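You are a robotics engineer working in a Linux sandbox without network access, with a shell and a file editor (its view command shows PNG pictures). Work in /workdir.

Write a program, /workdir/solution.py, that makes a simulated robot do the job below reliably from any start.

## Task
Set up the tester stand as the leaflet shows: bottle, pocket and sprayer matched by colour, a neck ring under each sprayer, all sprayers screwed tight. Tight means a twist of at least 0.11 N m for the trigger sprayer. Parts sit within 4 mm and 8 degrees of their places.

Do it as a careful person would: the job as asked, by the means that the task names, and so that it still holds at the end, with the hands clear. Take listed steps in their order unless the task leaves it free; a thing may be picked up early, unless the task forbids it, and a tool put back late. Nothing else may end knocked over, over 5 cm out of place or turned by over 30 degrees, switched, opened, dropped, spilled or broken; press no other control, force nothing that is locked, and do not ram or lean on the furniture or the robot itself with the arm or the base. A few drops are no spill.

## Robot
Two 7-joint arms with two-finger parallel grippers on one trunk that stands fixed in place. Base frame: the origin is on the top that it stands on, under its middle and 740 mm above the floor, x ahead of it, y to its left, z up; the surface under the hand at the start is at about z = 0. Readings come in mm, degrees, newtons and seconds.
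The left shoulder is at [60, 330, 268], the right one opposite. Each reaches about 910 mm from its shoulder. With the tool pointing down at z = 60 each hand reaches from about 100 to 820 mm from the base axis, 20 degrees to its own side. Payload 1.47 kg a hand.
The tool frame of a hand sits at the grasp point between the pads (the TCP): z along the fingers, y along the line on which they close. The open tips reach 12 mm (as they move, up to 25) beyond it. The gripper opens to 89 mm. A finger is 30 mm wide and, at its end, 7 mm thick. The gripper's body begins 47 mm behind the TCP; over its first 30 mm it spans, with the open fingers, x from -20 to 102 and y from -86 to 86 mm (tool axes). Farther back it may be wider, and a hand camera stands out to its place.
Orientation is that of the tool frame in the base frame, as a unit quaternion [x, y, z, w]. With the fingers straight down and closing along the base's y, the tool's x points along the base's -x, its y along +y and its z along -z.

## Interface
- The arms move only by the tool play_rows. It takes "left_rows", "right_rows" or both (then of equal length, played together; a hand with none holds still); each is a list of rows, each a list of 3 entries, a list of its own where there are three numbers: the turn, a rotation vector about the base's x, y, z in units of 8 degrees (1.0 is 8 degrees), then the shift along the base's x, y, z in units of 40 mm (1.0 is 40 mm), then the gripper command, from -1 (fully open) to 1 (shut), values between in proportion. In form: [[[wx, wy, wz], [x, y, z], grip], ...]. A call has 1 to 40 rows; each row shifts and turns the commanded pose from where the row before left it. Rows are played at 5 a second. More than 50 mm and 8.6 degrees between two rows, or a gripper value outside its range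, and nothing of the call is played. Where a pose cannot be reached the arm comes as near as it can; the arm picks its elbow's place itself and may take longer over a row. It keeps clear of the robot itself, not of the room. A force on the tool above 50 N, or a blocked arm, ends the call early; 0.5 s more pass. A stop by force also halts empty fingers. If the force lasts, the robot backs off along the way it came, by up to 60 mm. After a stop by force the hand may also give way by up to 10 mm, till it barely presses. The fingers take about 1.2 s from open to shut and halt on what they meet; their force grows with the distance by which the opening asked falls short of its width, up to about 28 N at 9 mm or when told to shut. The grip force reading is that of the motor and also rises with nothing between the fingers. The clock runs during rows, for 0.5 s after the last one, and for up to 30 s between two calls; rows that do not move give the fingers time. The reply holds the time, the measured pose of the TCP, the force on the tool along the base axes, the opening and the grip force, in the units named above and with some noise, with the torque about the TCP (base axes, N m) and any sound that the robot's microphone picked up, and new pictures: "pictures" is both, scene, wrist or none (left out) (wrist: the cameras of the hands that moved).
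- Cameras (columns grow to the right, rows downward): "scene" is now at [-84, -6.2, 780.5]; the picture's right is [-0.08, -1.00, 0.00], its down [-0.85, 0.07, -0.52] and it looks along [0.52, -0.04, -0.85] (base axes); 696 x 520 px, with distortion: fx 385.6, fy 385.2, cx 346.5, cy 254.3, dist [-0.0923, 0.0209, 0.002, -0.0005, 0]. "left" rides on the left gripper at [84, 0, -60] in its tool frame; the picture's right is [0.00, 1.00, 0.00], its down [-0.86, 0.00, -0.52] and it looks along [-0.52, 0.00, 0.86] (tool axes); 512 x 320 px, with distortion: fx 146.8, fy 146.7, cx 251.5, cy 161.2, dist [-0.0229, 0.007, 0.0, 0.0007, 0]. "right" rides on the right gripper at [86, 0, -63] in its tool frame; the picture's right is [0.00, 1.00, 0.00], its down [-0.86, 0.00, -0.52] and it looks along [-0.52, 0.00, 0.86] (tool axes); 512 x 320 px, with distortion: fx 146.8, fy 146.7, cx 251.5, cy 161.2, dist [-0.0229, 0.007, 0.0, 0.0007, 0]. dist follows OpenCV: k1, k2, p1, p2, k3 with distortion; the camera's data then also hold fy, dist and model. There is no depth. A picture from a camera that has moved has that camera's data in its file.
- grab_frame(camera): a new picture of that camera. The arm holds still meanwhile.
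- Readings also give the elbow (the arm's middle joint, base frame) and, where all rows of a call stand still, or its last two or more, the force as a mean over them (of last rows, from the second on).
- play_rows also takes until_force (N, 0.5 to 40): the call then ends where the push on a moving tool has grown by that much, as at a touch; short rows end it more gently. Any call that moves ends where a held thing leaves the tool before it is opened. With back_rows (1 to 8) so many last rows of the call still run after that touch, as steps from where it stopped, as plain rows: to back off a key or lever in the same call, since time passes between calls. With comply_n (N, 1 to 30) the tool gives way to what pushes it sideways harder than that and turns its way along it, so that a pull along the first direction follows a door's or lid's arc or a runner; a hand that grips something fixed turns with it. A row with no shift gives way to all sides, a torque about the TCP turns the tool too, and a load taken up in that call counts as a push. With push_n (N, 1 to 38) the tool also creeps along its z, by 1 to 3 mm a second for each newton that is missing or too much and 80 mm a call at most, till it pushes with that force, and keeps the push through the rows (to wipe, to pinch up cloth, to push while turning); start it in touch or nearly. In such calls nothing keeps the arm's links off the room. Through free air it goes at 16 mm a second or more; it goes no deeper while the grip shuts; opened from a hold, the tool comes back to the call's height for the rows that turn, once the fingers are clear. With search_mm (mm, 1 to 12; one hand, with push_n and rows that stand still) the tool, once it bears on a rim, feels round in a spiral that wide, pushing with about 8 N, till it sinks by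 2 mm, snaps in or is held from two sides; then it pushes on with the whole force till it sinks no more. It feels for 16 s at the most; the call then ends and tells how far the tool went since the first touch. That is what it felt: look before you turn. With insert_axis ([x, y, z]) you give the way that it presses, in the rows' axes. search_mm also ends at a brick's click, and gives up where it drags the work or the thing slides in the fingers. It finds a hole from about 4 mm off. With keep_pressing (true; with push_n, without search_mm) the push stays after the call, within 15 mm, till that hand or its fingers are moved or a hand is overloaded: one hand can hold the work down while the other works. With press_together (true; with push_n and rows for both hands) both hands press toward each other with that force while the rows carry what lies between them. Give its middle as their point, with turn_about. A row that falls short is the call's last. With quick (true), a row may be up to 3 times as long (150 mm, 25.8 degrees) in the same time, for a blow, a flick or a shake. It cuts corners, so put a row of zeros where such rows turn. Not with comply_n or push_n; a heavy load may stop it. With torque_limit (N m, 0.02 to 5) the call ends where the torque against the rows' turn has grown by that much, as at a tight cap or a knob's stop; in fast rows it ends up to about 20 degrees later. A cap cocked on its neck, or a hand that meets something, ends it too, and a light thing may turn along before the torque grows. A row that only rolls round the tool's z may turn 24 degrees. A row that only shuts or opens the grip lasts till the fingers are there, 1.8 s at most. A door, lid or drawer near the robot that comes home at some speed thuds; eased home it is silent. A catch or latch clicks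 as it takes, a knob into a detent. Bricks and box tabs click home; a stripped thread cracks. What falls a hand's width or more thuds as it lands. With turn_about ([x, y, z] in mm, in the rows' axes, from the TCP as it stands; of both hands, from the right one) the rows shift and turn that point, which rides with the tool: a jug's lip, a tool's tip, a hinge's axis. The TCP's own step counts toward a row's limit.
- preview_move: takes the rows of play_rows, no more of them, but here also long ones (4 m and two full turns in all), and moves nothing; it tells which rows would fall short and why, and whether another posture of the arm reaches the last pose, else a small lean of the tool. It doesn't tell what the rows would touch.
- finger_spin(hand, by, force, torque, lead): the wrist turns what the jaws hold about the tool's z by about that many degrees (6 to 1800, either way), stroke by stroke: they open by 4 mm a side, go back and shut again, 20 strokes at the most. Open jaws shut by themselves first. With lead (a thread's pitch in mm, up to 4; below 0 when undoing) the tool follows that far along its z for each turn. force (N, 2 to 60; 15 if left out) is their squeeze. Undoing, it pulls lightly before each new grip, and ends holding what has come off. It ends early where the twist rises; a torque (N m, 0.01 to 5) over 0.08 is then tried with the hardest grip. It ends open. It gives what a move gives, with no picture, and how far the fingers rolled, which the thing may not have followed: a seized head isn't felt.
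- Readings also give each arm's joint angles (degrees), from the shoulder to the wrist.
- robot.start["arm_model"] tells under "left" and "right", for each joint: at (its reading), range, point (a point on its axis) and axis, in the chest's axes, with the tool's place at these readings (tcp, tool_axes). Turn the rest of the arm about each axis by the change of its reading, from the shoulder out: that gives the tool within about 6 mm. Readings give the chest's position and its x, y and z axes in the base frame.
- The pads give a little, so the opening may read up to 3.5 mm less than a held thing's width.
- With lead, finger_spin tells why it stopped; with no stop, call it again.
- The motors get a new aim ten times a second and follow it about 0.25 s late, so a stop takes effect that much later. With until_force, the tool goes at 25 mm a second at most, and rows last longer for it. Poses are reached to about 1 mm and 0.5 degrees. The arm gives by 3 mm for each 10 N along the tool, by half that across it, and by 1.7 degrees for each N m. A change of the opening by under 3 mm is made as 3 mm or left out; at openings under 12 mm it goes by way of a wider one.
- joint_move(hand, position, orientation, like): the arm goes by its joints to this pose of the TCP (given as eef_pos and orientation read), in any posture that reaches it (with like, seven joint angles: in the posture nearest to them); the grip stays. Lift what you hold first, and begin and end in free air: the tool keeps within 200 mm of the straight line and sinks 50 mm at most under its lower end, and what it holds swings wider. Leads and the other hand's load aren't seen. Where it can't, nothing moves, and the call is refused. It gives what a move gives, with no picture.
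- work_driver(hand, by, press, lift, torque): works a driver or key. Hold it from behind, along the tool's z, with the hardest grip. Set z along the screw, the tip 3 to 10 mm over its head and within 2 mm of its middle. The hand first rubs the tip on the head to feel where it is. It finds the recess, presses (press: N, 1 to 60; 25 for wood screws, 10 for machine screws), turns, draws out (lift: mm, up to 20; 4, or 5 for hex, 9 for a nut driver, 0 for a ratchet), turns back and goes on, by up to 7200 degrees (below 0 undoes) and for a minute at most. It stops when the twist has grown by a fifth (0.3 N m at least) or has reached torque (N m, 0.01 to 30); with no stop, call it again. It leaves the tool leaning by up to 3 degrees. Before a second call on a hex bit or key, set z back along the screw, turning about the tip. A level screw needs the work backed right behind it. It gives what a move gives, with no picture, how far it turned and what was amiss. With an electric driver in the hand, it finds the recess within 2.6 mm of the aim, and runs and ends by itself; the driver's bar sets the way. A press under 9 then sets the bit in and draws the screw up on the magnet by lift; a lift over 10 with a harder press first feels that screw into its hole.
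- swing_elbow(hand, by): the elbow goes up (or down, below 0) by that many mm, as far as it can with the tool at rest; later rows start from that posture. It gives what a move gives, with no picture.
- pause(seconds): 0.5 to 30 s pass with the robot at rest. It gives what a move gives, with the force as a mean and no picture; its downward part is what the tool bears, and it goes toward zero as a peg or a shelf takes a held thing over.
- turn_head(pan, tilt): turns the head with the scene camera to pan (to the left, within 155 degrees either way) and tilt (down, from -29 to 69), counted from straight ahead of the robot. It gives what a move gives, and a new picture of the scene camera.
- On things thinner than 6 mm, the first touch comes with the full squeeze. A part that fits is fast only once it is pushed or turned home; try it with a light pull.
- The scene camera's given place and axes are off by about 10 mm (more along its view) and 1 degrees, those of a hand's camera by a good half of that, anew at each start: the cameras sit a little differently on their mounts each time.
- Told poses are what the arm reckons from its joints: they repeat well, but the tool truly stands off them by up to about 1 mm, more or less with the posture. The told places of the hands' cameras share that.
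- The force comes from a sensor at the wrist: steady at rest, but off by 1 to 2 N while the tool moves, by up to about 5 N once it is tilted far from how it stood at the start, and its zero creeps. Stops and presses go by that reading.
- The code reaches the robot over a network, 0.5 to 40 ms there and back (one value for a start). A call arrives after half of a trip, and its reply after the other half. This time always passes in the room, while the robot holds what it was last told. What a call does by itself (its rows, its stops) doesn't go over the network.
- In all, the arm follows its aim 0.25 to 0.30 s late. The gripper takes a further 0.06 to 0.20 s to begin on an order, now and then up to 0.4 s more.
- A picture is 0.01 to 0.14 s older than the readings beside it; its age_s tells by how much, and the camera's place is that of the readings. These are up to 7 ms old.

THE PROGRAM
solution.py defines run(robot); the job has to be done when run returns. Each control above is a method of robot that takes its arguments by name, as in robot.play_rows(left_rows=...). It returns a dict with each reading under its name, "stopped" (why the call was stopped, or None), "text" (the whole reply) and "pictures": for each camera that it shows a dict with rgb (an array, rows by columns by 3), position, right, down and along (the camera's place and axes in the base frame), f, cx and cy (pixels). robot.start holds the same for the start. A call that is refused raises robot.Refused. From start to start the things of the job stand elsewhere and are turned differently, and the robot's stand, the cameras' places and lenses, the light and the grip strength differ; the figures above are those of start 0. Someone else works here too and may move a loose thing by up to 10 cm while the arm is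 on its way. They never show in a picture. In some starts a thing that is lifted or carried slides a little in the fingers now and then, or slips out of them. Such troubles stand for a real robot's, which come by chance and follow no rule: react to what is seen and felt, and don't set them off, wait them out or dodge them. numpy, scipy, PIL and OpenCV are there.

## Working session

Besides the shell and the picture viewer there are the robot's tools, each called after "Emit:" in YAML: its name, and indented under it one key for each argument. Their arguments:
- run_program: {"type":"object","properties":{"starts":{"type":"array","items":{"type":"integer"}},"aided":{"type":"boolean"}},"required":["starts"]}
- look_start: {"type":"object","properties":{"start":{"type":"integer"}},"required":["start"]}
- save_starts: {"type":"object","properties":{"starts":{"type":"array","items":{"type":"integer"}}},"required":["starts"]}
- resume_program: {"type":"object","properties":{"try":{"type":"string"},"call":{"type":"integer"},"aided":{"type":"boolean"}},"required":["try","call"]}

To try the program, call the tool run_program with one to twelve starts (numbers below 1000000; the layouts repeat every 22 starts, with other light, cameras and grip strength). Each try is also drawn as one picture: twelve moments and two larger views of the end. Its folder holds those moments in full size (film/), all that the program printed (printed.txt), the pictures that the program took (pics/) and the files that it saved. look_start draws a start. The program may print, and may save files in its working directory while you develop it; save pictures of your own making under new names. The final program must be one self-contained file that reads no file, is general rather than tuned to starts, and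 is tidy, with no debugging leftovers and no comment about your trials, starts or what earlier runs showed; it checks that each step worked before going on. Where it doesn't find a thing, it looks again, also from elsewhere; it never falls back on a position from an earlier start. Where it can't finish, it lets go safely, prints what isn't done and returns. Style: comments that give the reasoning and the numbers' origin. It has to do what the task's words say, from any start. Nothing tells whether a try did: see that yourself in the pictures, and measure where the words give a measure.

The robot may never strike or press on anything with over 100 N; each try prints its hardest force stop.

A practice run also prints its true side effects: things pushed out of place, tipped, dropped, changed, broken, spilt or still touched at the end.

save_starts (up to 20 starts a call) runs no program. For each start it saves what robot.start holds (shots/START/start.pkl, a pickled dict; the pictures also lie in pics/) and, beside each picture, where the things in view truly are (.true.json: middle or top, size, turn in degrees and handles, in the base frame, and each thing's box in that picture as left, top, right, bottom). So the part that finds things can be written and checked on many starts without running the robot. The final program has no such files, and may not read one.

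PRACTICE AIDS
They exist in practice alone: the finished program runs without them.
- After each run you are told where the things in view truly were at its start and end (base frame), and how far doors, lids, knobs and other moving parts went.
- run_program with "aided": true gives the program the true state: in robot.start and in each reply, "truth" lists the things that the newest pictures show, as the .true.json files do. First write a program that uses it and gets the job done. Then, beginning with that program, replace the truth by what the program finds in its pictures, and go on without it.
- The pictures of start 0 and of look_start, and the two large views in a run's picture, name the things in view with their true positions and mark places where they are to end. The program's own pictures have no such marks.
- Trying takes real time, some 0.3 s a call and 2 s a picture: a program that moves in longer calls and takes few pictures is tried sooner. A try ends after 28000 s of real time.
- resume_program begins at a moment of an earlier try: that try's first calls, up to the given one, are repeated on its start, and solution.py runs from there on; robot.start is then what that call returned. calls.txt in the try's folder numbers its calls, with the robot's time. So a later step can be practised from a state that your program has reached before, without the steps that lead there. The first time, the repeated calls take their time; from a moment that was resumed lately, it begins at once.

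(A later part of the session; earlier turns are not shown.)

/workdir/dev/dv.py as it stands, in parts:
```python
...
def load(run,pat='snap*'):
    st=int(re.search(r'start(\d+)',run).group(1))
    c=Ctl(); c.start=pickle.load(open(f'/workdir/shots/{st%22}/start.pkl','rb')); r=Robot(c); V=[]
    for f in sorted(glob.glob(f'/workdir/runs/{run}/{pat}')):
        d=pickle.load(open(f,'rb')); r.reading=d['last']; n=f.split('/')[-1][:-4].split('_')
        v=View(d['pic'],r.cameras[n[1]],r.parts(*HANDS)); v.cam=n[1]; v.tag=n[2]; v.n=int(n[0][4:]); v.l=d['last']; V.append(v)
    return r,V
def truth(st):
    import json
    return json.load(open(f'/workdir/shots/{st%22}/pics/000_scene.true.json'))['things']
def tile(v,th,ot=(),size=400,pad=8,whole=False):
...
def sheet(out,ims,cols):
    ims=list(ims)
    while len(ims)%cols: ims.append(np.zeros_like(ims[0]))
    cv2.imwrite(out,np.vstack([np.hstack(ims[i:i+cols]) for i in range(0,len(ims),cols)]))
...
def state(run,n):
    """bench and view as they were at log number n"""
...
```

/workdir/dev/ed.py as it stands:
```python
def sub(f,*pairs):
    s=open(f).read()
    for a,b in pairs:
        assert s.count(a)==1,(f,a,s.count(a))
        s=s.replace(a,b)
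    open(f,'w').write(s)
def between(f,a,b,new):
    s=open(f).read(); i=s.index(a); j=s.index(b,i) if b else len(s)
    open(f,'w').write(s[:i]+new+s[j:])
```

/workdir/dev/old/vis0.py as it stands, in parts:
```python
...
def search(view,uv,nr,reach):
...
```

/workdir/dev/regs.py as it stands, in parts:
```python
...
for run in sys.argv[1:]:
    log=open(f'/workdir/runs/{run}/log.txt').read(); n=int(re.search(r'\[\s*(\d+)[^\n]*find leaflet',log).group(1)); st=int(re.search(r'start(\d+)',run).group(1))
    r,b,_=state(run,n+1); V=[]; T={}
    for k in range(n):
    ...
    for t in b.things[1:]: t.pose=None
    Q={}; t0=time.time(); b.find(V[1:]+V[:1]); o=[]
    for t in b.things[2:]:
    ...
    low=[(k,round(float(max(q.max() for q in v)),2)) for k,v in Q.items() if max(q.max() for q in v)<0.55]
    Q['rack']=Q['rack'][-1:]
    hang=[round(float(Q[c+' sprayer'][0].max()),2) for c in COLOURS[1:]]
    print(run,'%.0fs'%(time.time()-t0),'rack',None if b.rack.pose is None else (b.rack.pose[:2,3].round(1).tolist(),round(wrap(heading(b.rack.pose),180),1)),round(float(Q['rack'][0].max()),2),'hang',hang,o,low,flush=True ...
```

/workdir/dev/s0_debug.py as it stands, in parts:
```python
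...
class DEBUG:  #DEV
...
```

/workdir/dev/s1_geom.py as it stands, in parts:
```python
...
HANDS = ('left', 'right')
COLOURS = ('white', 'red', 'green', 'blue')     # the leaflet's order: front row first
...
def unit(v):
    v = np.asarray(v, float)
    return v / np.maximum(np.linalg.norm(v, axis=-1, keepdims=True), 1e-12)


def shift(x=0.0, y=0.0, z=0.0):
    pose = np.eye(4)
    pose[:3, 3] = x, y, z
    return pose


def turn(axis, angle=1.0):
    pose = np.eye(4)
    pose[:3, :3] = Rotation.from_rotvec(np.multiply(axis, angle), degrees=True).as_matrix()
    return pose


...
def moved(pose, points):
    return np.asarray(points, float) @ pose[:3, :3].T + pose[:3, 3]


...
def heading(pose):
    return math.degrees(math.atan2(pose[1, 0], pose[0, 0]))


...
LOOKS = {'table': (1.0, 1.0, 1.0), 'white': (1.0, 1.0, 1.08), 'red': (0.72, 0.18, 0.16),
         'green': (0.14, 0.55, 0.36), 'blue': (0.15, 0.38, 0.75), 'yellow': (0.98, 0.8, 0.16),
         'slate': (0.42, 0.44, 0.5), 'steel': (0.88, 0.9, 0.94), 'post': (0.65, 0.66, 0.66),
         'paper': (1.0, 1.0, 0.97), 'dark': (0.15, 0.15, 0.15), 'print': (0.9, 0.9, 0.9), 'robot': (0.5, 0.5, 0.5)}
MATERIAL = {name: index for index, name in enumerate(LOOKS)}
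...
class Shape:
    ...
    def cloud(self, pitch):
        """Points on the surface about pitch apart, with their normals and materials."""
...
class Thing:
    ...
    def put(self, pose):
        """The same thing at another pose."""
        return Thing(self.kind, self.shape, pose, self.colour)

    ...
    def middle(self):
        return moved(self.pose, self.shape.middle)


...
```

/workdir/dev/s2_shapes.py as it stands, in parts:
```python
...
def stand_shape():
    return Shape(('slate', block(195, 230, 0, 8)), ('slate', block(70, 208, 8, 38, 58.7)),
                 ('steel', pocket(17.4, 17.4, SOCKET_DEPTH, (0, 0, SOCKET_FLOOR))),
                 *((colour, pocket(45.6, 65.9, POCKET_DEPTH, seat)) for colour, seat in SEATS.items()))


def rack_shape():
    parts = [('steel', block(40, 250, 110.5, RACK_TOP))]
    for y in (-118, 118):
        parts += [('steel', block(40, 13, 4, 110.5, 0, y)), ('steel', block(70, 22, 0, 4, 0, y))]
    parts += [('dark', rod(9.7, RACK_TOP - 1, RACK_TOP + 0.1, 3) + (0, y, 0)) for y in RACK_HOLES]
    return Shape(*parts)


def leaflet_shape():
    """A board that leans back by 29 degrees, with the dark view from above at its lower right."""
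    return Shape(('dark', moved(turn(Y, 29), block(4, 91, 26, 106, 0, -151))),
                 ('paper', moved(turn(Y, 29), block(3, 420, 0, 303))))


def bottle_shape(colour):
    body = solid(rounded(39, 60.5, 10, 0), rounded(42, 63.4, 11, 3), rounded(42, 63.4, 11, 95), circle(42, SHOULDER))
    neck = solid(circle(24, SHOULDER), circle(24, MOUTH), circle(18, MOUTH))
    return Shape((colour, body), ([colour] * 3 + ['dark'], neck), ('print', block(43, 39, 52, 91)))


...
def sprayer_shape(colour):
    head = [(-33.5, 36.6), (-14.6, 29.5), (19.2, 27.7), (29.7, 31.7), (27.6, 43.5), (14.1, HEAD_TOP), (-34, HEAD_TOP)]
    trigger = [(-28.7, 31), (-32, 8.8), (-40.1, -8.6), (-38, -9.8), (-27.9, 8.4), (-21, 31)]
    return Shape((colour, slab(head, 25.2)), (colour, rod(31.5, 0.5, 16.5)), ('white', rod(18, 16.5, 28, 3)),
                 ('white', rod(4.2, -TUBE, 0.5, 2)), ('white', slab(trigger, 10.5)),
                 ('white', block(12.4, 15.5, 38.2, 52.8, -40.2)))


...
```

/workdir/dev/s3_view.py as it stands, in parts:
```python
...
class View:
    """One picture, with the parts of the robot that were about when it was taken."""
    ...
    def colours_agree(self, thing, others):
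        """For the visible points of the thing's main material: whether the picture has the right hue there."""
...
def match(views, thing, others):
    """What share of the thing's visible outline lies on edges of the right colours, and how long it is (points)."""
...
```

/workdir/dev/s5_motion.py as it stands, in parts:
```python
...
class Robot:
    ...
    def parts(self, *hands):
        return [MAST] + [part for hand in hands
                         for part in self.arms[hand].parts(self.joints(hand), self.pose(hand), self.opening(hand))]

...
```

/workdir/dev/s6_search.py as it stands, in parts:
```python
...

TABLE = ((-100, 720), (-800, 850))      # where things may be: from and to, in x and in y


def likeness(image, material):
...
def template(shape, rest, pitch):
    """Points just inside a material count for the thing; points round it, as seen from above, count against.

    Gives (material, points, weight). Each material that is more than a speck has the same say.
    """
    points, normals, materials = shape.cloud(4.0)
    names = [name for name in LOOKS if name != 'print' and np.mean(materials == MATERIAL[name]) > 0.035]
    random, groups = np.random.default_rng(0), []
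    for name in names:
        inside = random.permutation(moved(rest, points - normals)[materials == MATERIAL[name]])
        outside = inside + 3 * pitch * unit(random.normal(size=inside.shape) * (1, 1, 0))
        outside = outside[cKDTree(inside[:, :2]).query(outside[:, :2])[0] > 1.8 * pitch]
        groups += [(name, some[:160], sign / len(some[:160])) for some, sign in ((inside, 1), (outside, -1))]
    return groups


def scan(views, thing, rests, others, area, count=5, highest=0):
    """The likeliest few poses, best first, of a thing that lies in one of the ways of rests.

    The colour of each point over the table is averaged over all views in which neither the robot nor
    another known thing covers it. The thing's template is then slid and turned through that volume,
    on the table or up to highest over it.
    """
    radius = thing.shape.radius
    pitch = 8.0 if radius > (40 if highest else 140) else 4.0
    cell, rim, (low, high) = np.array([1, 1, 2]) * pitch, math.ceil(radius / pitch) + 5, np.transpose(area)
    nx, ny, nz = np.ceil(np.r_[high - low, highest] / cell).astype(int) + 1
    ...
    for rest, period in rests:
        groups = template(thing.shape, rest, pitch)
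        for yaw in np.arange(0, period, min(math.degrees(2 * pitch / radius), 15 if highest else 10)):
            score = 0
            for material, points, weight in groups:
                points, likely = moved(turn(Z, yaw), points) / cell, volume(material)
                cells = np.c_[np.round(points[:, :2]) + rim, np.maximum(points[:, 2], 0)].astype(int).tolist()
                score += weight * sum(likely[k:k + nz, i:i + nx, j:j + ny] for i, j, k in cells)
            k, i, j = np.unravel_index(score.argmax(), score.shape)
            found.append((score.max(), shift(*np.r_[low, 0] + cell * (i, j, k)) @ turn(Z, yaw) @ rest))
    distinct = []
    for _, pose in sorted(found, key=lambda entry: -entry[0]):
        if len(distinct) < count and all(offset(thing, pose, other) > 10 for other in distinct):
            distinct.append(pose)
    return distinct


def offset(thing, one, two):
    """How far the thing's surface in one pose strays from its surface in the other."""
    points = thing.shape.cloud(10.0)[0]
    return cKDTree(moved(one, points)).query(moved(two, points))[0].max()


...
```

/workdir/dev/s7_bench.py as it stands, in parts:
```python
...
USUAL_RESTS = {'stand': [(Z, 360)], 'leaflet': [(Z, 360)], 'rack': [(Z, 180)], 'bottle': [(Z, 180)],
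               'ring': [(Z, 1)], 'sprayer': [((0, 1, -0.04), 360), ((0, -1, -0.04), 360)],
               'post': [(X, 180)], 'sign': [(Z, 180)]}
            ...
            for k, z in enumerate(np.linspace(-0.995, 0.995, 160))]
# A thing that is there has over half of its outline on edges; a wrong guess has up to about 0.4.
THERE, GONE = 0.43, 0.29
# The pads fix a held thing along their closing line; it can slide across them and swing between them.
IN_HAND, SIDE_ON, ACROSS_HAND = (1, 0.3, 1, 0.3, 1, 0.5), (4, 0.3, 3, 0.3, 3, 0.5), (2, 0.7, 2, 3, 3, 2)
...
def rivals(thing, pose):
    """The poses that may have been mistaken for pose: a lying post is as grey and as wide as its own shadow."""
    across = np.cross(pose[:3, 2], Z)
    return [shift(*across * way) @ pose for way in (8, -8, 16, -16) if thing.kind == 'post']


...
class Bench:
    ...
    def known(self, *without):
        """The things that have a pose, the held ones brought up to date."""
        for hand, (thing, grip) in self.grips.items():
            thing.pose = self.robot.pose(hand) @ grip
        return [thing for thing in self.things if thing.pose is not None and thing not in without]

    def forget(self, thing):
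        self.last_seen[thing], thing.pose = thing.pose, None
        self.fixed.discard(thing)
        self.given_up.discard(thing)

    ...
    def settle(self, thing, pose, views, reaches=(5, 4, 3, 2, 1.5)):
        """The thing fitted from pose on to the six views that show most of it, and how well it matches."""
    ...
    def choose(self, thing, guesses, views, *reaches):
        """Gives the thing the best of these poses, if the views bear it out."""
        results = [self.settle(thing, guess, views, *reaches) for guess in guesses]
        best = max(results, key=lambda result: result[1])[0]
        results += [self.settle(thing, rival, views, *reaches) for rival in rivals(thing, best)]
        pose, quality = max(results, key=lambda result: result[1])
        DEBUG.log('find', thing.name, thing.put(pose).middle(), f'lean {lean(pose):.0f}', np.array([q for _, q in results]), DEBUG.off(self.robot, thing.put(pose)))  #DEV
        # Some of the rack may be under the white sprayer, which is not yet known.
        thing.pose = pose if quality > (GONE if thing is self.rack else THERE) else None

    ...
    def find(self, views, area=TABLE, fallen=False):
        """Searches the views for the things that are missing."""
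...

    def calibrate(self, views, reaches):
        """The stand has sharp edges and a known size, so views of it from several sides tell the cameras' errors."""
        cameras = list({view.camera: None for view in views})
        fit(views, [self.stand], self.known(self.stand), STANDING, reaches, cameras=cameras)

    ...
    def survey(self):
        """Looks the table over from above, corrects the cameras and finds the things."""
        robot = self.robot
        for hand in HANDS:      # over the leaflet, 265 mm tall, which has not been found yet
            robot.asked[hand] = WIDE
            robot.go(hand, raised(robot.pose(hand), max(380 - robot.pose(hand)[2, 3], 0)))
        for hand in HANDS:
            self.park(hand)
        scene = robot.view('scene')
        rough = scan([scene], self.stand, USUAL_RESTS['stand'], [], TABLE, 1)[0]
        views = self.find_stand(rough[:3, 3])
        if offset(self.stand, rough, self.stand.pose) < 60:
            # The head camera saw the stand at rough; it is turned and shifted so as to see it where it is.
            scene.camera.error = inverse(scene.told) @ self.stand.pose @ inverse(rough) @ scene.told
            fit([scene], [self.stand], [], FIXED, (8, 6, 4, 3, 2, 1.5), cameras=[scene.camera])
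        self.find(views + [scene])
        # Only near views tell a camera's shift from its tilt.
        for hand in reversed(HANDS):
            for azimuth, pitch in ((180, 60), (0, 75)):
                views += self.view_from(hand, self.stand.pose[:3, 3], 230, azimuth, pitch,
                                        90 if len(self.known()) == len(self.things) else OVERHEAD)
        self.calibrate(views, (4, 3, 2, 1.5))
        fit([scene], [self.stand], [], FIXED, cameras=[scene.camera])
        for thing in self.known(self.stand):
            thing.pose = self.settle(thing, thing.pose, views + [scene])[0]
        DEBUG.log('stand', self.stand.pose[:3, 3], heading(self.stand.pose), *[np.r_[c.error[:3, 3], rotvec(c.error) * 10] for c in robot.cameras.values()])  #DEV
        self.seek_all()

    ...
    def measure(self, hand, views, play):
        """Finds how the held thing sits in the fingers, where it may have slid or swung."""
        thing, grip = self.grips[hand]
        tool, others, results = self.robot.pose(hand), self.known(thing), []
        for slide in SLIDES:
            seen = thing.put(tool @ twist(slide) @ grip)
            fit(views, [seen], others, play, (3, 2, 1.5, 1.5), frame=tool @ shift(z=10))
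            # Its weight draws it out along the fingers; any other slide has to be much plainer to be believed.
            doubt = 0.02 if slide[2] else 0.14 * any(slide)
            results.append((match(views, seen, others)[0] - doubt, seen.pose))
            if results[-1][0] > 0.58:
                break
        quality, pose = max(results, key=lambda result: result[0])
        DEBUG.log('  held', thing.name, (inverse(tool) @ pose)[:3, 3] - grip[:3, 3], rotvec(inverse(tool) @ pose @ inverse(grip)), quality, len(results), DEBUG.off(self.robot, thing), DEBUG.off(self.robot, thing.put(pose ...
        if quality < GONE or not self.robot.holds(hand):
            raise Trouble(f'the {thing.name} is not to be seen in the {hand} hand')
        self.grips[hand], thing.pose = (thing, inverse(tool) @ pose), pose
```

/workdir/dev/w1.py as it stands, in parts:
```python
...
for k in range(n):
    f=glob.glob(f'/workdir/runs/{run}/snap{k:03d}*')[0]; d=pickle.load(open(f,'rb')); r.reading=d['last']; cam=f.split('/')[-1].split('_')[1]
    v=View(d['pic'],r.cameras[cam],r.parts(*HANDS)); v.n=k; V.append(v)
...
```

View /workdir/v/w1.png

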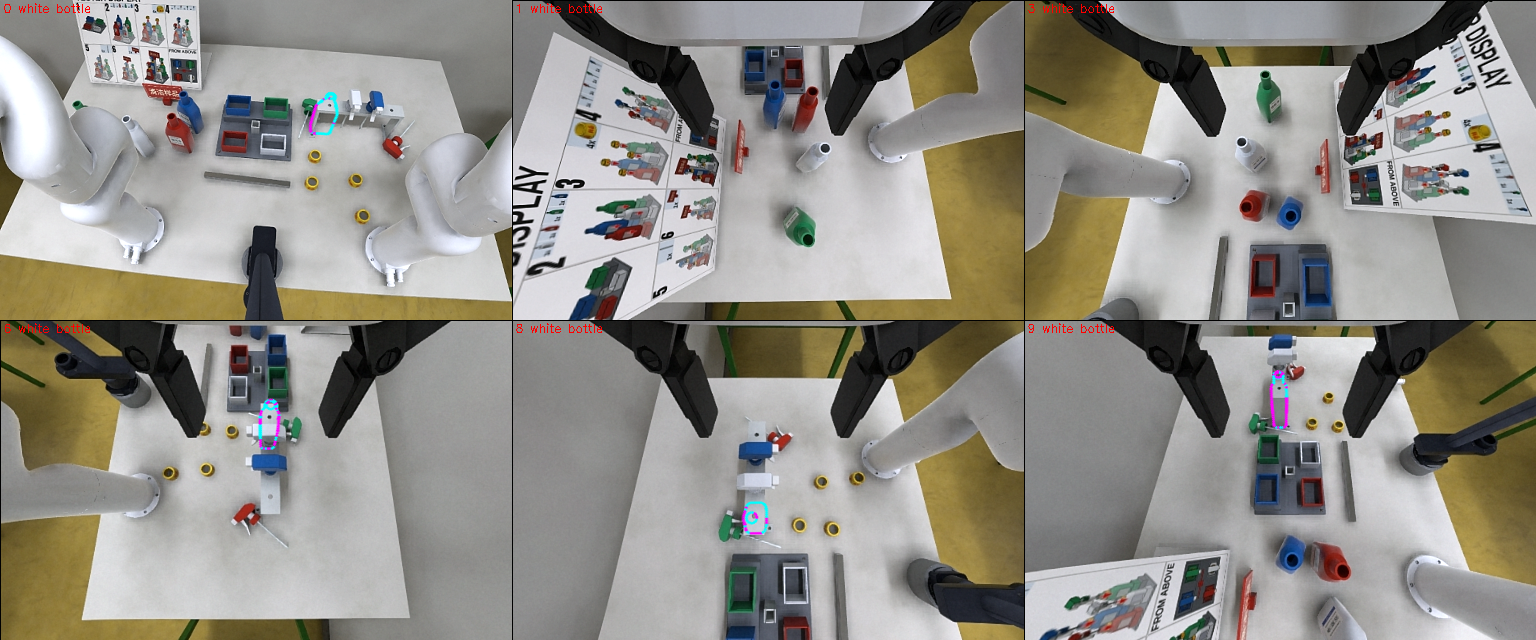

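```bash
cd /workdir/dev; export OMP_NUM_THREADS=1; cp -r s*.py /tmp/ 2>/dev/null; mkdir -p old/v9; cp s[0-9]_*.py old/v9/; python - <<'E'
from ed import sub
sub('s6_search.py',
('''    """The likeliest few poses, best first, of a thing that lies in one of the ways of rests.
''','''    """The count likeliest poses of a thing that lies in one of the ways of rests, and the best at other places.
'''),
('''            k, i, j = np.unravel_index(score.argmax(), score.shape)
            found.append((score.max(), shift(*np.r_[low, 0] + cell * (i, j, k)) @ turn(Z, yaw) @ rest))
    distinct = []
    for _, pose in sorted(found, key=lambda entry: -entry[0]):
        if len(distinct) < count and all(offset(thing, pose, other) > 10 for other in distinct):
            distinct.append(pose)
    return distinct
''','''            for _ in range(1 + ELSEWHERE):
                k, i, j = np.unravel_index(score.argmax(), score.shape)
                found.append((score.max(), shift(*np.r_[low, 0] + cell * (i, j, k)) @ turn(Z, yaw) @ rest))
                score[:, max(i - rim, 0):i + rim, max(j - rim, 0):j + rim] = -1
    distinct = []
    for score, pose in sorted(found, key=lambda entry: -entry[0]):
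        if len(distinct) < count:
            new = all(offset(thing, pose, other) > 10 for other in distinct)
        else:
            new = all(np.linalg.norm(moved(pose - other, thing.shape.middle)) > radius for other in distinct)
        if new and len(distinct) < count + ELSEWHERE:
            distinct.append(pose)
            print('   ', thing.name, round(score, 2), thing.put(pose).middle())  #DEV
    return distinct
'''),
('''in x and in y
''','''in x and in y
ELSEWHERE = 3       # pale things look much alike, so this many other places are tried besides the likeliest
'''))
E
grep -n "def moved" -A4 s1_geom.py; grep -n "scan(" s*.py; V='.' python regs.py 039_start42
```

```text
64:def moved(pose, points):
65-    return np.asarray(points, float) @ pose[:3, :3].T + pose[:3, 3]
66-
67-
68-def rotvec(pose):
s6_search.py:56:def scan(views, thing, rests, others, area, count=5, highest=0):
s7_bench.py:203:                guesses = scan(views, sprayer, [(Z, 360)], self.known(), area, 4, RACK_TOP - TUBE)
s7_bench.py:219:                guesses = scan(views, thing, rests_of(thing) if fallen else USUAL_RESTS[thing.kind], self.known(), area,
s7_bench.py:234:            for guess in scan(views, self.stand, USUAL_RESTS['stand'], [], TABLE, 3) if views else ():
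s7_bench.py:253:        rough = scan([scene], self.stand, USUAL_RESTS['stand'], [], TABLE, 1)[0]
s7_bench.py:290:                guesses = scan(views, thing, ANY_REST, self.known(), around(spot, 170), 30, 200)
    leaflet 0.82 [620.  456.  133.2]
    leaflet 0.81 [668.  440.  133.2]
    leaflet 0.8 [668.  448.  133.2]
    leaflet 0.8 [684.  440.  133.2]
    leaflet 0.77 [684.  432.  133.2]
    leaflet 0.76 [660.  456.  133.2]
    leaflet 0.76 [628.  456.  133.2]
    leaflet 0.75 [612.  448.  133.2]
    leaflet 0.74 [692.  424.  133.2]
    leaflet 0.74 [700.  424.  133.2]
    leaflet 0.72 [708.  416.  133.2]
    leaflet 0.71 [604.  448.  133.2]
    leaflet 0.71 [716.  400.  133.2]
    leaflet 0.7 [588.  448.  133.2]
    leaflet 0.7 [636.  456.  133.2]
    leaflet 0.69 [652.  456.  133.2]
    leaflet 0.67 [580.  448.  133.2]
    leaflet 0.65 [716.  392.  133.2]
    leaflet 0.64 [724.  376.  133.2]
    leaflet 0.62 [572.  448.  133.2]
    leaflet 0.6 [724.  368.  133.2]
    leaflet 0.6 [700.  384.  133.2]
    leaflet 0.59 [708.  384.  133.2]
    leaflet 0.59 [636.  328.  133.2]
    leaflet 0.51 [452.  -88.  133.2]
    leaflet 0.47 [300.  280.  133.2]
    leaflet 0.41 [284.  640.  133.2]
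leaflet [636.4 460.7 133.2] lean 0 [0.68 0.36 0.47 0.37 0.3  0.64 0.68 0.38 0.29 0.31 0.3  0.3  0.28 0.27 0.68 0.68 0.25 0.25 0.27 0.23 0.24 0.22 0.23 0.15 0.21 0.26 0.12]
    blue bottle 0.43 [400.  252.   79.7]
    blue bottle 0.41 [404.  252.   79.8]
    blue bottle 0.39 [404.  248.   79.8]
    blue bottle 0.35 [400.  256.   79.8]
    blue bottle 0.32 [408.  252.   79.8]
    blue bottle 0.14 [408.  144.   79.8]
    blue bottle 0.1 [ 432.  -304.    79.8]
    blue bottle 0.05 [400.  360.   79.8]
blue bottle [403.3 251.9  79.8] lean 0 [0.73 0.75 0.55 0.55 0.7  0.   0.05 0.02]
    green bottle 0.33 [344.  560.   79.8]
    green bottle 0.32 [348.  548.   79.8]
    green bottle 0.29 [348.  552.   79.8]
    green bottle 0.26 [348.  556.   79.8]
    green bottle 0.26 [352.  552.   79.7]
    green bottle 0.2 [ 508.  -132.    79.8]
    green bottle 0.08 [364.  448.   79.8]
    green bottle 0.07 [484.  -24.   79.7]
green bottle [351.6 547.6  79.8] lean 0 [0.28 0.31 0.7  0.68 0.67 0.05 0.   0.03]
    red bottle 0.37 [320.  268.   79.7]
    red bottle 0.34 [324.  264.   79.8]
    red bottle 0.32 [324.  268.   79.7]
    red bottle 0.31 [324.  268.   79.8]
    red bottle 0.25 [316.  272.   79.8]
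    red bottle 0.16 [496.  336.   79.8]
    red bottle 0.13 [ 380.  -388.    79.8]
    red bottle 0.12 [352.  152.   79.8]
red bottle [326.7 267.2  79.7] lean 0 [0.69 0.7  0.69 0.53 0.54 0.09 0.07 0.1 ]
    white bottle 0.31 [ 432.  -152.    79.7]
    white bottle 0.3 [ 432.  -224.    79.8]
    white bottle 0.28 [ 436.  -168.    79.8]
    white bottle 0.26 [ 436.  -168.    79.7]
    white bottle 0.26 [300.  392.   79.8]
    white bottle 0.24 [ 432.  -344.    79.8]
    white bottle 0.14 [376.  500.   79.8]
    white bottle 0.11 [ -36.  -332.    79.8]
white bottle [ 430.7 -155.9   79.8] lean 0 [0.49 0.35 0.45 0.43 0.4  0.35 0.2  0.18]
    red sprayer 0.48 [ 428. -200.   81.]
    red sprayer 0.47 [ 428. -200.   81.]
    red sprayer 0.47 [300. 368.  81.]
    red sprayer 0.47 [ 428. -224.   81.]
    red sprayer 0.36 [ 420. -360.   81.]
    red sprayer 0.31 [ -20. -304.   97.]
    red sprayer 0.23 [484. 320.  81.]
red sprayer [ 430.3 -196.6   95.5] lean 0 [0. 0. 0. 0. 0. 0. 0.]
    green sprayer 0.51 [ 428. -200.   81.]
    green sprayer 0.49 [ 428. -200.   81.]
    green sprayer 0.49 [ 420. -216.   81.]
    green sprayer 0.48 [ 428. -192.   97.]
    green sprayer 0.47 [300. 368.  81.]
    green sprayer 0.38 [ 420. -360.   81.]
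    green sprayer 0.31 [ -20. -304.   97.]
green sprayer [ 429.5 -198.3   95.5] lean 0 [0. 0. 0. 0. 0. 0. 0.]
    blue sprayer 0.63 [ 436. -256.   97.]
    blue sprayer 0.63 [ 428. -256.   97.]
    blue sprayer 0.62 [ 420. -280.   97.]
    blue sprayer 0.6 [ 420. -304.   81.]
    blue sprayer 0.47 [300. 368.  81.]
    blue sprayer 0.31 [ -20. -304.   97.]
    blue sprayer 0.28 [ 420. -104.   81.]
blue sprayer [ 421.3 -279.1   95.5] lean 0 [0.18 0.23 0.64 0.11 0.   0.   0.  ]
rack [ 430.2 -249.1   61.3] lean 0 [0.39 0.62 0.38 0.29]
    ring 0.71 [ 324. -136.    9.]
    ring 0.69 [ 148. -264.    9.]
    ring 0.69 [ 236. -124.    9.]
    ring 0.66 [ 252. -256.    9.]
ring [ 234.6 -125.4    9. ] lean 0 [0.82 0.78 0.83 0.82]
    ring 0.71 [ 324. -136.    9.]
    ring 0.69 [ 148. -264.    9.]
    ring 0.66 [ 252. -256.    9.]
    ring 0.32 [ -8. 764.   9.]
ring [ 322.5 -135.5    9. ] lean 0 [0.82 0.78 0.82 0.1 ]
    ring 0.69 [ 148. -264.    9.]
    ring 0.66 [ 252. -256.    9.]
    ring 0.32 [ -8. 764.   9.]
    ring 0.23 [-64.  60.   9.]
ring [ 253.6 -254.3    9. ] lean 0 [0.78 0.82 0.1  0.12]
    ring 0.69 [ 148. -264.    9.]
    ring 0.32 [ -8. 764.   9.]
    ring 0.23 [-64.  60.   9.]
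    ring 0.23 [ -24. -664.    9.]
ring [ 146.7 -265.5    9. ] lean 0 [0.78 0.1  0.12 0.11]
    post 0.64 [232.  64.   8.]
    post 0.44 [236.  64.   8.]
    post 0.33 [232.  36.   8.]
    post 0.33 [236.  64.   8.]
    post 0.32 [ 484. -260.    8.]
    post 0.31 [596. 264.   8.]
    post 0.27 [536. 416.   8.]
    post 0.26 [236. -96.   8.]
post [229.6  61.5   8. ] lean 90 [0.71 0.71 0.62 0.69 0.25 0.1  0.36 0.3  0.71 0.71 0.32 0.22]
green sprayer [ 417.3 -334.9   95.5] lean 0 [0. 0. 0. 0. 0. 0. 0. 0.]
red sprayer [ 416.9 -334.8   95.5] lean 0 [0. 0. 0. 0. 0. 0. 0. 0.]
white sprayer [ 421.3 -219.1   95.5] lean 0 [0.19 0.14 0.   0.   0.71 0.46 0.15 0.23]
    green sprayer 1.02 [ 452.  -116.    17.3]
    green sprayer 0.87 [ 452.  -108.    17.3]
    green sprayer 0.84 [ 448.  -124.    17.3]
    green sprayer 0.79 [ 456.  -100.    17.3]
    green sprayer 0.78 [ 456.  -104.    17.3]
    green sprayer 0.67 [544.  -84.   17.3]
    green sprayer 0.56 [ 520.  -184.    17.3]
    green sprayer 0.31 [   4.  -396.    17.3]
green sprayer [ 448.4 -115.    17.8] lean 93 [0.77 0.79 0.74 0.62 0.48 0.24 0.25 0.  ]
    red sprayer 0.65 [ 416.  -424.    17.3]
    red sprayer 0.58 [ 428.  -412.    17.3]
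    red sprayer 0.56 [ 420.  -416.    17.3]
    red sprayer 0.56 [ 424.  -412.    17.3]
    red sprayer 0.53 [ 428.  -408.    17.3]
    red sprayer 0.52 [ 388.  -328.    17.3]
    red sprayer 0.51 [ 324.  -416.    17.3]
    red sprayer 0.36 [544.  308.   17.3]
red sprayer [ 416.1 -423.9   15.4] lean 92 [0.76 0.6  0.76 0.72 0.59 0.29 0.3  0.26]
    sign 0.37 [496.  356.   44.5]
    sign 0.36 [500.  360.   44.5]
    sign 0.27 [496.  332.   44.5]
    sign 0.2 [492.  348.   44.5]
    sign 0.19 [500.  332.   44.5]
    sign 0.1 [504.  456.   44.5]
    sign 0.05 [492.  252.   44.5]
    sign 0.01 [496.  552.   44.5]
sign [494.6 357.8  44.5] lean 0 [0.82 0.83 0.54 0.82 0.52 0.03 0.   0.  ]
039_start42 43s rack ([430.2, -249.1], 0.1) 0.62 hang [0.0, 0.0, 0.64] ['white bottle 407.8'] [('white bottle', 0.49)]
```

```bash
cd /workdir/dev; export OMP_NUM_THREADS=1; sed -i "/print('   ', thing.name, round(score, 2)/d" s6_search.py; cat > w2.py <<'E'
from dv import *
import s6_search, sys
from s6_search import template as t0
def mk(th):
    def template(shape, rest, pitch):
        points, normals, materials = shape.cloud(4.0)
        names = [name for name in LOOKS if name != 'print' and np.mean(materials == MATERIAL[name]) > th]
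        random, groups = np.random.default_rng(0), []
        for name in names:
            inside = random.permutation(moved(rest, points - normals)[materials == MATERIAL[name]])
            outside = inside + 3 * pitch * unit(random.normal(size=inside.shape) * (1, 1, 0))
            outside = outside[cKDTree(inside[:, :2]).query(outside[:, :2])[0] > 1.8 * pitch]
            groups += [(name, some[:160], sign / len(some[:160])) for some, sign in ((inside, 1), (outside, -1))]
        return groups
    return template
DEBUG.save=False; DEBUG.log=lambda *a:None
for s in (bottle_shape('white'),rack_shape(),sprayer_shape('red'),stand_shape(),leaflet_shape()):
    m=s.cloud(4.0)[2]; print({n:(int((m==MATERIAL[n]).sum()),round(float(np.mean(m==MATERIAL[n])),3)) for n in LOOKS if (m==MATERIAL[n]).any()})
for run in sys.argv[1:]:
    log=open(f'/workdir/runs/{run}/log.txt').read(); n=int(re.search(r'\[\s*(\d+)[^\n]*find leaflet',log).group(1)); st=int(re.search(r'start(\d+)',run).group(1))
    r,b,_=state(run,n+1); V=[]
    for k in range(n):
        f=glob.glob(f'/workdir/runs/{run}/snap{k:03d}*')[0]; d=pickle.load(open(f,'rb')); r.reading=d['last']; cam=f.split('/')[-1].split('_')[1]
        V.append(View(d['pic'],r.cameras[cam],r.parts(*HANDS)))
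    w=b.bottles['white']; oth=[b.bottles[c] for c in COLOURS[1:]]
    tr=[np.array(x['centre']) for x in truth(st) if 'bottle' in x['name']]
    tr=[p for p in tr if all(np.linalg.norm(o.middle()-p)>10 for o in oth)]; p=tr[0] if tr else w.middle()
    out=[]
    for th in (0.035,0.001):
        s6_search.template=mk(th)
        g=scan(V,w,USUAL_RESTS['bottle'],[b.stand,b.leaflet]+oth,TABLE,5)
        out.append([int(np.linalg.norm(w.put(x).middle()-p)) for x in g])
    print(run,*out,flush=True)
E
ls ../runs | grep -E "^03[89]" > /tmp/l.txt; (python w2.py $(head -12 /tmp/l.txt) > /tmp/a.txt &  python w2.py $(tail -n +13 /tmp/l.txt) > /tmp/b.txt; wait); cat /tmp/a.txt; tail -n +6 /tmp/b.txt
```

```text
{'white': (1970, 0.842), 'dark': (9, 0.004), 'print': (360, 0.154)}
{'steel': (3482, 0.991), 'dark': (32, 0.009)}
{'white': (190, 0.222), 'red': (667, 0.778)}
{'white': (960, 0.08), 'red': (960, 0.08), 'green': (928, 0.077), 'blue': (928, 0.077), 'slate': (7914, 0.658), 'steel': (344, 0.029)}
{'paper': (12805, 0.934), 'dark': (912, 0.066)}
038_start23 [610, 2, 627, 619, 551, 745, 459, 374] [2, 2, 2, 2, 539, 364, 407, 275]
038_start26 [0, 4, 4, 0, 5, 620, 828, 711] [689, 693, 693, 0, 689, 264, 312, 1131]
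038_start27 [3, 7, 1, 7, 666, 464, 564, 698] [4, 3, 4, 4, 356, 401, 607, 969]
038_start28 [2, 2, 2, 23, 2, 534, 622, 742] [2, 2, 2, 2, 235, 772, 300, 543]
038_start29 [2, 6, 3, 6, 440, 555, 343, 625] [2, 2, 2, 2, 2, 396, 206, 614]
038_start30 [6, 2, 2, 2, 477, 600, 387, 652] [2, 2, 2, 2, 2, 350, 232, 448]
038_start31 [572, 641, 514, 8, 551, 409, 309] [4, 522, 533, 533, 530, 910, 399, 332]
038_start32 [516, 4, 4, 12, 6, 627, 859, 485] [3, 1, 1, 639, 1, 535, 213, 126]
038_start34 [3, 15, 7, 7, 4, 447, 537, 647] [4, 4, 4, 4, 521, 327, 421, 983]
038_start35 [2, 3, 6, 11, 10, 497, 605, 630] [2, 2, 2, 2, 2, 354, 500, 353]
039_start35 [2, 3, 6, 11, 14, 499, 614, 630] [2, 2, 2, 2, 2, 354, 282, 500]
039_start39 [5, 5, 5, 497, 6, 688, 1042, 384] [4, 1, 1, 1, 4, 638, 159, 282]
039_start40 [1, 3, 3, 1, 508, 617, 366, 666] [1, 1, 3, 3, 1, 353, 679, 358]
039_start41 [6, 2, 522, 10, 6, 718, 614, 406] [2, 2, 2, 2, 533, 344, 250, 1047]
039_start42 [551, 622, 568, 568, 11, 740, 131, 797] [2, 2, 2, 286, 460, 480, 222, 382]
039_start43 [6, 1, 3, 503, 551, 699, 612, 501] [1, 1, 1, 1, 651, 471, 236, 313]
039_start44 [543, 545, 536, 661, 5, 275, 640, 395] [4, 304, 304, 4, 494, 380, 322, 1008]Traceback (most recent call last):
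  File "/workdir/dev/w2.py", line 27, in <module>
    tr=[p for p in tr if all(np.linalg.norm(o.middle()-p)>10 for o in oth)]; p=tr[0] if tr else w.middle()
                         ~~~^^^^^^^^^^^^^^^^^^^^^^^^^^^^^^^^^^^^^^^^^^^^^^
  File "/workdir/dev/w2.py", line 27, in <genexpr>
    tr=[p for p in tr if all(np.linalg.norm(o.middle()-p)>10 for o in oth)]; p=tr[0] if tr else w.middle()
                                            ~~~~~~~~^^
  File "/workdir/dev/s1_geom.py", line 245, in middle
    return moved(self.pose, self.shape.middle)
  File "/workdir/dev/s1_geom.py", line 65, in moved
    return np.asarray(points, float) @ pose[:3, :3].T + pose[:3, 3]
                                       ~~~~^^^^^^^^
TypeError: 'NoneType' object is not subscriptable
Traceback (most recent call last):
  File "/workdir/dev/w2.py", line 27, in <module>
    tr=[p for p in tr if all(np.linalg.norm(o.middle()-p)>10 for o in oth)]; p=tr[0] if tr else w.middle()
                         ~~~^^^^^^^^^^^^^^^^^^^^^^^^^^^^^^^^^^^^^^^^^^^^^^
  File "/workdir/dev/w2.py", line 27, in <genexpr>
    tr=[p for p in tr if all(np.linalg.norm(o.middle()-p)>10 for o in oth)]; p=tr[0] if tr else w.middle()
                                            ~~~~~~~~^^
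  File "/workdir/dev/s1_geom.py", line 245, in middle
    return moved(self.pose, self.shape.middle)
  File "/workdir/dev/s1_geom.py", line 65, in moved
    return np.asarray(points, float) @ pose[:3, :3].T + pose[:3, 3]
                                       ~~~~^^^^^^^^
TypeError: 'NoneType' object is not subscriptable
```

```bash
cd /workdir/dev; grep -n "ELSEWHERE" s*.py; grep -n "print(" s6_search.py; for r in 038_start36 039_start45; do echo == $r; grep -E "bottle" ../runs/$r/log.txt | cut -c1-200; done
```

```text
s6_search.py:7:ELSEWHERE = 3       # pale things look much alike, so this many other places are tried besides the likeliest
s6_search.py:90:            for _ in range(1 + ELSEWHERE):
s6_search.py:100:        if new and len(distinct) < count + ELSEWHERE:
== 038_start36
[ 11  155s] find blue bottle [341.4 370.3  79.8] lean 0 [0.74 0.73 0.46 0.72 0.32] off [ 0.4 -0.7 -0.2]
[ 11  176s] find green bottle [384.9 590.3  79.8] lean 0 [0.34 0.37 0.39 0.41 0.21] off [-1.1  0.3 -0.2]
[ 11  200s] find red bottle [515.1 331.3  79.8] lean 0 [0.7  0.71 0.5  0.7  0.65] off [ 0.1  0.3 -0.2]
[ 11  224s] find white bottle [354.  490.6  79.8] lean 0 [0.66 0.6  0.66 0.66 0.6 ] off [ 1.  -0.4 -0.2]
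[ 18  417s] find green bottle [356.  347.1  79.7] lean 0 [0. 0. 0. 0. 0. 0. 0. 0. 0. 0.] off [ 15.  -23.9  -0.3]
[ 21  433s] find green bottle [360.2  45.6  79.8] lean 0 [0. 0. 0. 0. 0. 0. 0. 0. 0. 0.] off [-154.8 -285.4   -0.2]
[ 24  448s] find green bottle [383.7 650.1  31. ] lean 87 [0.09 0.19 0.21 0.22 0.2  0.21 0.13 0.11 0.08 0.12] off [ -2.3  60.1 -49. ]
[ 27  459s] find green bottle [ -27.6 -810.1   79.8] lean 0 [0. 0. 0. 0. 0. 0. 0. 0. 0. 0.] off [ -368.6 -1181.1    -0.2]
[ 30  473s] find green bottle [385.3 590.2  79.8] lean 0 [0.67 0.67 0.67 0.1  0.09 0.06 0.07 0.05 0.1  0.07] off [-0.7  0.2 -0.2]
[ 30  473s] result blue bottle [341.5 370.8  79.8] off [ 0.5 -0.2 -0.2]
[ 30  473s] result green bottle [385.3 590.2  79.8] off [-0.7  0.2 -0.2]
[ 30  473s] result red bottle [514.8 331.1  79.8] off [-0.2  0.1 -0.2]
[ 30  473s] result white bottle [353.5 490.9  79.8] off [ 0.5 -0.1 -0.2]
== 039_start45
[ 11  178s] find blue bottle [308.6 146.8  79.7] lean 0 [0.77 0.47 0.77 0.75 0.57] off [-0.4 -0.2 -0.3]
[ 11  201s] find green bottle [356.  445.3  79.7] lean 0 [0.31 0.18 0.35 0.23 0.41] off [-1.   0.3 -0.3]
[ 11  226s] find red bottle [419.2 136.5  79.7] lean 0 [0.73 0.74 0.74 0.73 0.73] off [-0.8  0.5 -0.3]
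[ 11  249s] find white bottle [327.4 293.7  79.8] lean 0 [0.47 0.38 0.31 0.47 0.67] off [-1.6 -0.3 -0.2]
[ 18  583s] find green bottle [389.6 348.6  31.5] lean 89 [0. 0. 0. 0. 0. 0. 0. 0. 0. 0.] off [ 60.6  54.6 -48.5]
[ 21  600s] find green bottle [ 462.4 -228.2   31.7] lean 90 [0.   0.   0.   0.   0.   0.   0.   0.   0.   0.04] off [  42.4 -364.2  -48.3]
[ 24  615s] find green bottle [356.8 445.6  79.8] lean 0 [0.69 0.69 0.68 0.52 0.46 0.51 0.35 0.05 0.03 0.05] off [-0.2  0.6 -0.2]
[ 24  615s] result blue bottle [308.7 147.1  79.7] off [-0.3  0.1 -0.3]
[ 24  615s] result green bottle [356.8 445.6  79.8] off [-0.2  0.6 -0.2]
[ 24  615s] result red bottle [419.5 136.8  79.8] off [-0.5  0.8 -0.2]
[ 24  615s] result white bottle [327.7 294.2  79.8] off [-1.3  0.2 -0.2]
```

```bash
cd /workdir/dev; export OMP_NUM_THREADS=1; python - <<'E'
from ed import sub
sub('s6_search.py',
('''    Gives (material, points, weight). Each material that is more than a speck has the same say.
    """
    points, normals, materials = shape.cloud(4.0)
    names = [name for name in LOOKS if name != 'print' and np.mean(materials == MATERIAL[name]) > 0.035]
''','''    Gives (material, points, weight). Each material that is more than a speck has the same say. The white
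    bottle hardly stands out from the table, so there the dark speck of its mouth counts, too.
    """
    points, normals, materials = shape.cloud(4.0)
    speck = 0 if np.mean(materials == MATERIAL['white']) > 0.5 else 0.035
    names = [name for name in LOOKS if name != 'print' and np.mean(materials == MATERIAL[name]) > speck]
'''),
('for score, pose in sorted(found','for _, pose in sorted(found'))
sub('s7_bench.py',
('''# A thing that is there has over half of its outline on edges; a wrong guess has up to about 0.4.
THERE, GONE = 0.43, 0.29
''','''# A thing that is there has over half of its outline on edges; a wrong guess has up to about 0.4, and a
# little more on another thing of the same colour.
SURE, THERE, GONE = 0.58, 0.43, 0.29
'''),
('''        results += [self.settle(thing, rival, views, *reaches) for rival in rivals(thing, best)]
''','''        # A bottle is round enough for the fit to stick at a wrong yaw.
        turned = [best @ turn(Z, yaw) for yaw in (45, 90, 135) if thing.kind == 'bottle']
        results += [self.settle(thing, guess, views, *reaches) for guess in rivals(thing, best) + turned]
'''),
('''    def calibrate(self, views, reaches):
''','''    def find_all(self, views):
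        """A poor match may be another thing or lie behind one, so it is sought again once the rest is known."""
        self.find(views)
        for thing in self.known(*self.fixed):
            if self.settle(thing, thing.pose, views)[1] < SURE:
                self.forget(thing)
        self.find(views)

    def calibrate(self, views, reaches):
'''),
('''        self.find(views + [scene])
''','''        self.find_all(views + [scene])
'''),
('if results[-1][0] > 0.58:','if results[-1][0] > SURE:'))
sub('regs.py',('b.find(V[1:]+V[:1])','b.find_all(V[1:]+V[:1])'),
("    Q['rack']=Q['rack'][-1:]\n","    Q['rack']=Q['rack'][-1:]\n"),
("hang=[round(float(Q[c+' sprayer'][0].max()),2) for c in COLOURS[1:]]","hang=[t.name for t in b.last_seen]"),("'hang',hang","'again',hang"))
E
(V='(white|green) bottle' python regs.py 039_start42 038_start26 > /tmp/a.txt & V='(white|green) bottle' python regs.py 038_start36 039_start45 > /tmp/b.txt; wait); cat /tmp/a.txt /tmp/b.txt
```

```text
green bottle [351.6 547.6  79.8] lean 0 [0.28 0.31 0.7  0.68 0.67 0.05 0.   0.03 0.7  0.45 0.46]
white bottle [309.7 387.   79.8] lean 0 [0.67 0.67 0.57 0.31 0.   0.   0.37 0.1  0.65 0.51 0.57]
039_start42 59s rack ([430.2, -249.0], 0.1) 0.62 again [] [] []
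green bottle [364.9 615.2  79.8] lean 0 [0.38 0.69 0.69 0.58 0.68 0.04 0.   0.01 0.68 0.59 0.61]
white bottle [251.9 655.2  79.8] lean 0 [0.   0.   0.   0.71 0.   0.33 0.31 0.03 0.54 0.53 0.58]
038_start26 58s rack ([429.8, -51.1], 0.1) 0.57 again [] ['red sprayer 4.3'] []
green bottle [384.9 590.2  79.8] lean 0 [0.34 0.36 0.41 0.41 0.2  0.02 0.01 0.   0.31 0.3  0.34]
white bottle [354.  490.7  79.8] lean 0 [0.66 0.59 0.66 0.47 0.21 0.3  0.23 0.31 0.59 0.46 0.64]
green bottle [384.8 590.3  79.8] lean 0 [0.38 0.57 0.4  0.54 0.42 0.   0.02 0.   0.45 0.47 0.4 ]
038_start36 56s rack ([429.7, -149.4], -0.3) 0.45 again [] [] [('rack', 0.45)]
green bottle [356.  445.4  79.7] lean 0 [0.3  0.17 0.41 0.43 0.22 0.06 0.07 0.01 0.27 0.2  0.32]
white bottle [327.4 293.7  79.7] lean 0 [0.67 0.67 0.66 0.58 0.   0.07 0.26 0.18 0.67 0.58 0.58]
green bottle [355.9 445.5  79.7] lean 0 [0.32 0.22 0.49 0.22 0.46 0.   0.   0.   0.3  0.22 0.3 ]
039_start45 78s rack ([430.9, -350.3], 0.1) 0.7 again [] [] [('green bottle', 0.49)]
```

```bash
cd /workdir/dev; export OMP_NUM_THREADS=1; cat > w1.py <<'E'
from dv import *
import sys
run='039_start45'; n=11
r,b,_=state(run,n+1); V=[]
for k in range(n):
    f=glob.glob(f'/workdir/runs/{run}/snap{k:03d}*')[0]; d=pickle.load(open(f,'rb')); r.reading=d['last']; cam=f.split('/')[-1].split('_')[1]
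    v=View(d['pic'],r.cameras[cam],r.parts(*HANDS)); v.n=k; V.append(v)
t=[t for t in truth(45) if 'bottle' in t['name'] and abs(t['centre'][1]-445)<5][0]; print(t['centre'],t['yaw'])
g=b.bottles['green']; 
for dy in (0,90):
    g.pose=shift(*t['centre'][:2],0)@turn(Z,t['yaw']+dy)
    p,q=b.settle(g,g.pose,V); print(dy,heading(p),q)
    if dy==0 or q>qq: best,qq=p,q
g.pose=best; oth=b.known(g)
for v in V: print(v.n,np.round(match([v],g,oth),2).tolist(), round(float(v.colours_agree(g,oth).mean()),2) if len(v.colours_agree(g,oth)) else None)
ims=[tile(v,[g],oth,size=300) for v in V[:6]]
sheet('/workdir/v/w1.png',ims,3)
E
python w1.py
```

```text
[357.0, 445.0, 80.0] 164.0
0 150.58244378839166 0.22492061598554206
90 -106.14418894389982 0.4833151184730726
0 [0.18, 92.0] 0.34
1 [0.61, 79.0] 0.83
2 [0.6, 114.0] 0.64
3 [0.48, 86.0] 0.56
4 [0.01, 11.0] 0.2
5 [0.0, 0.0] None
6 [0.0, 0.0] None
7 [0.45, 23.0] 0.7
8 [0.0, 0.0] None
9 [0.0, 0.0] None
10 [0.16, 21.0] 0.36
```

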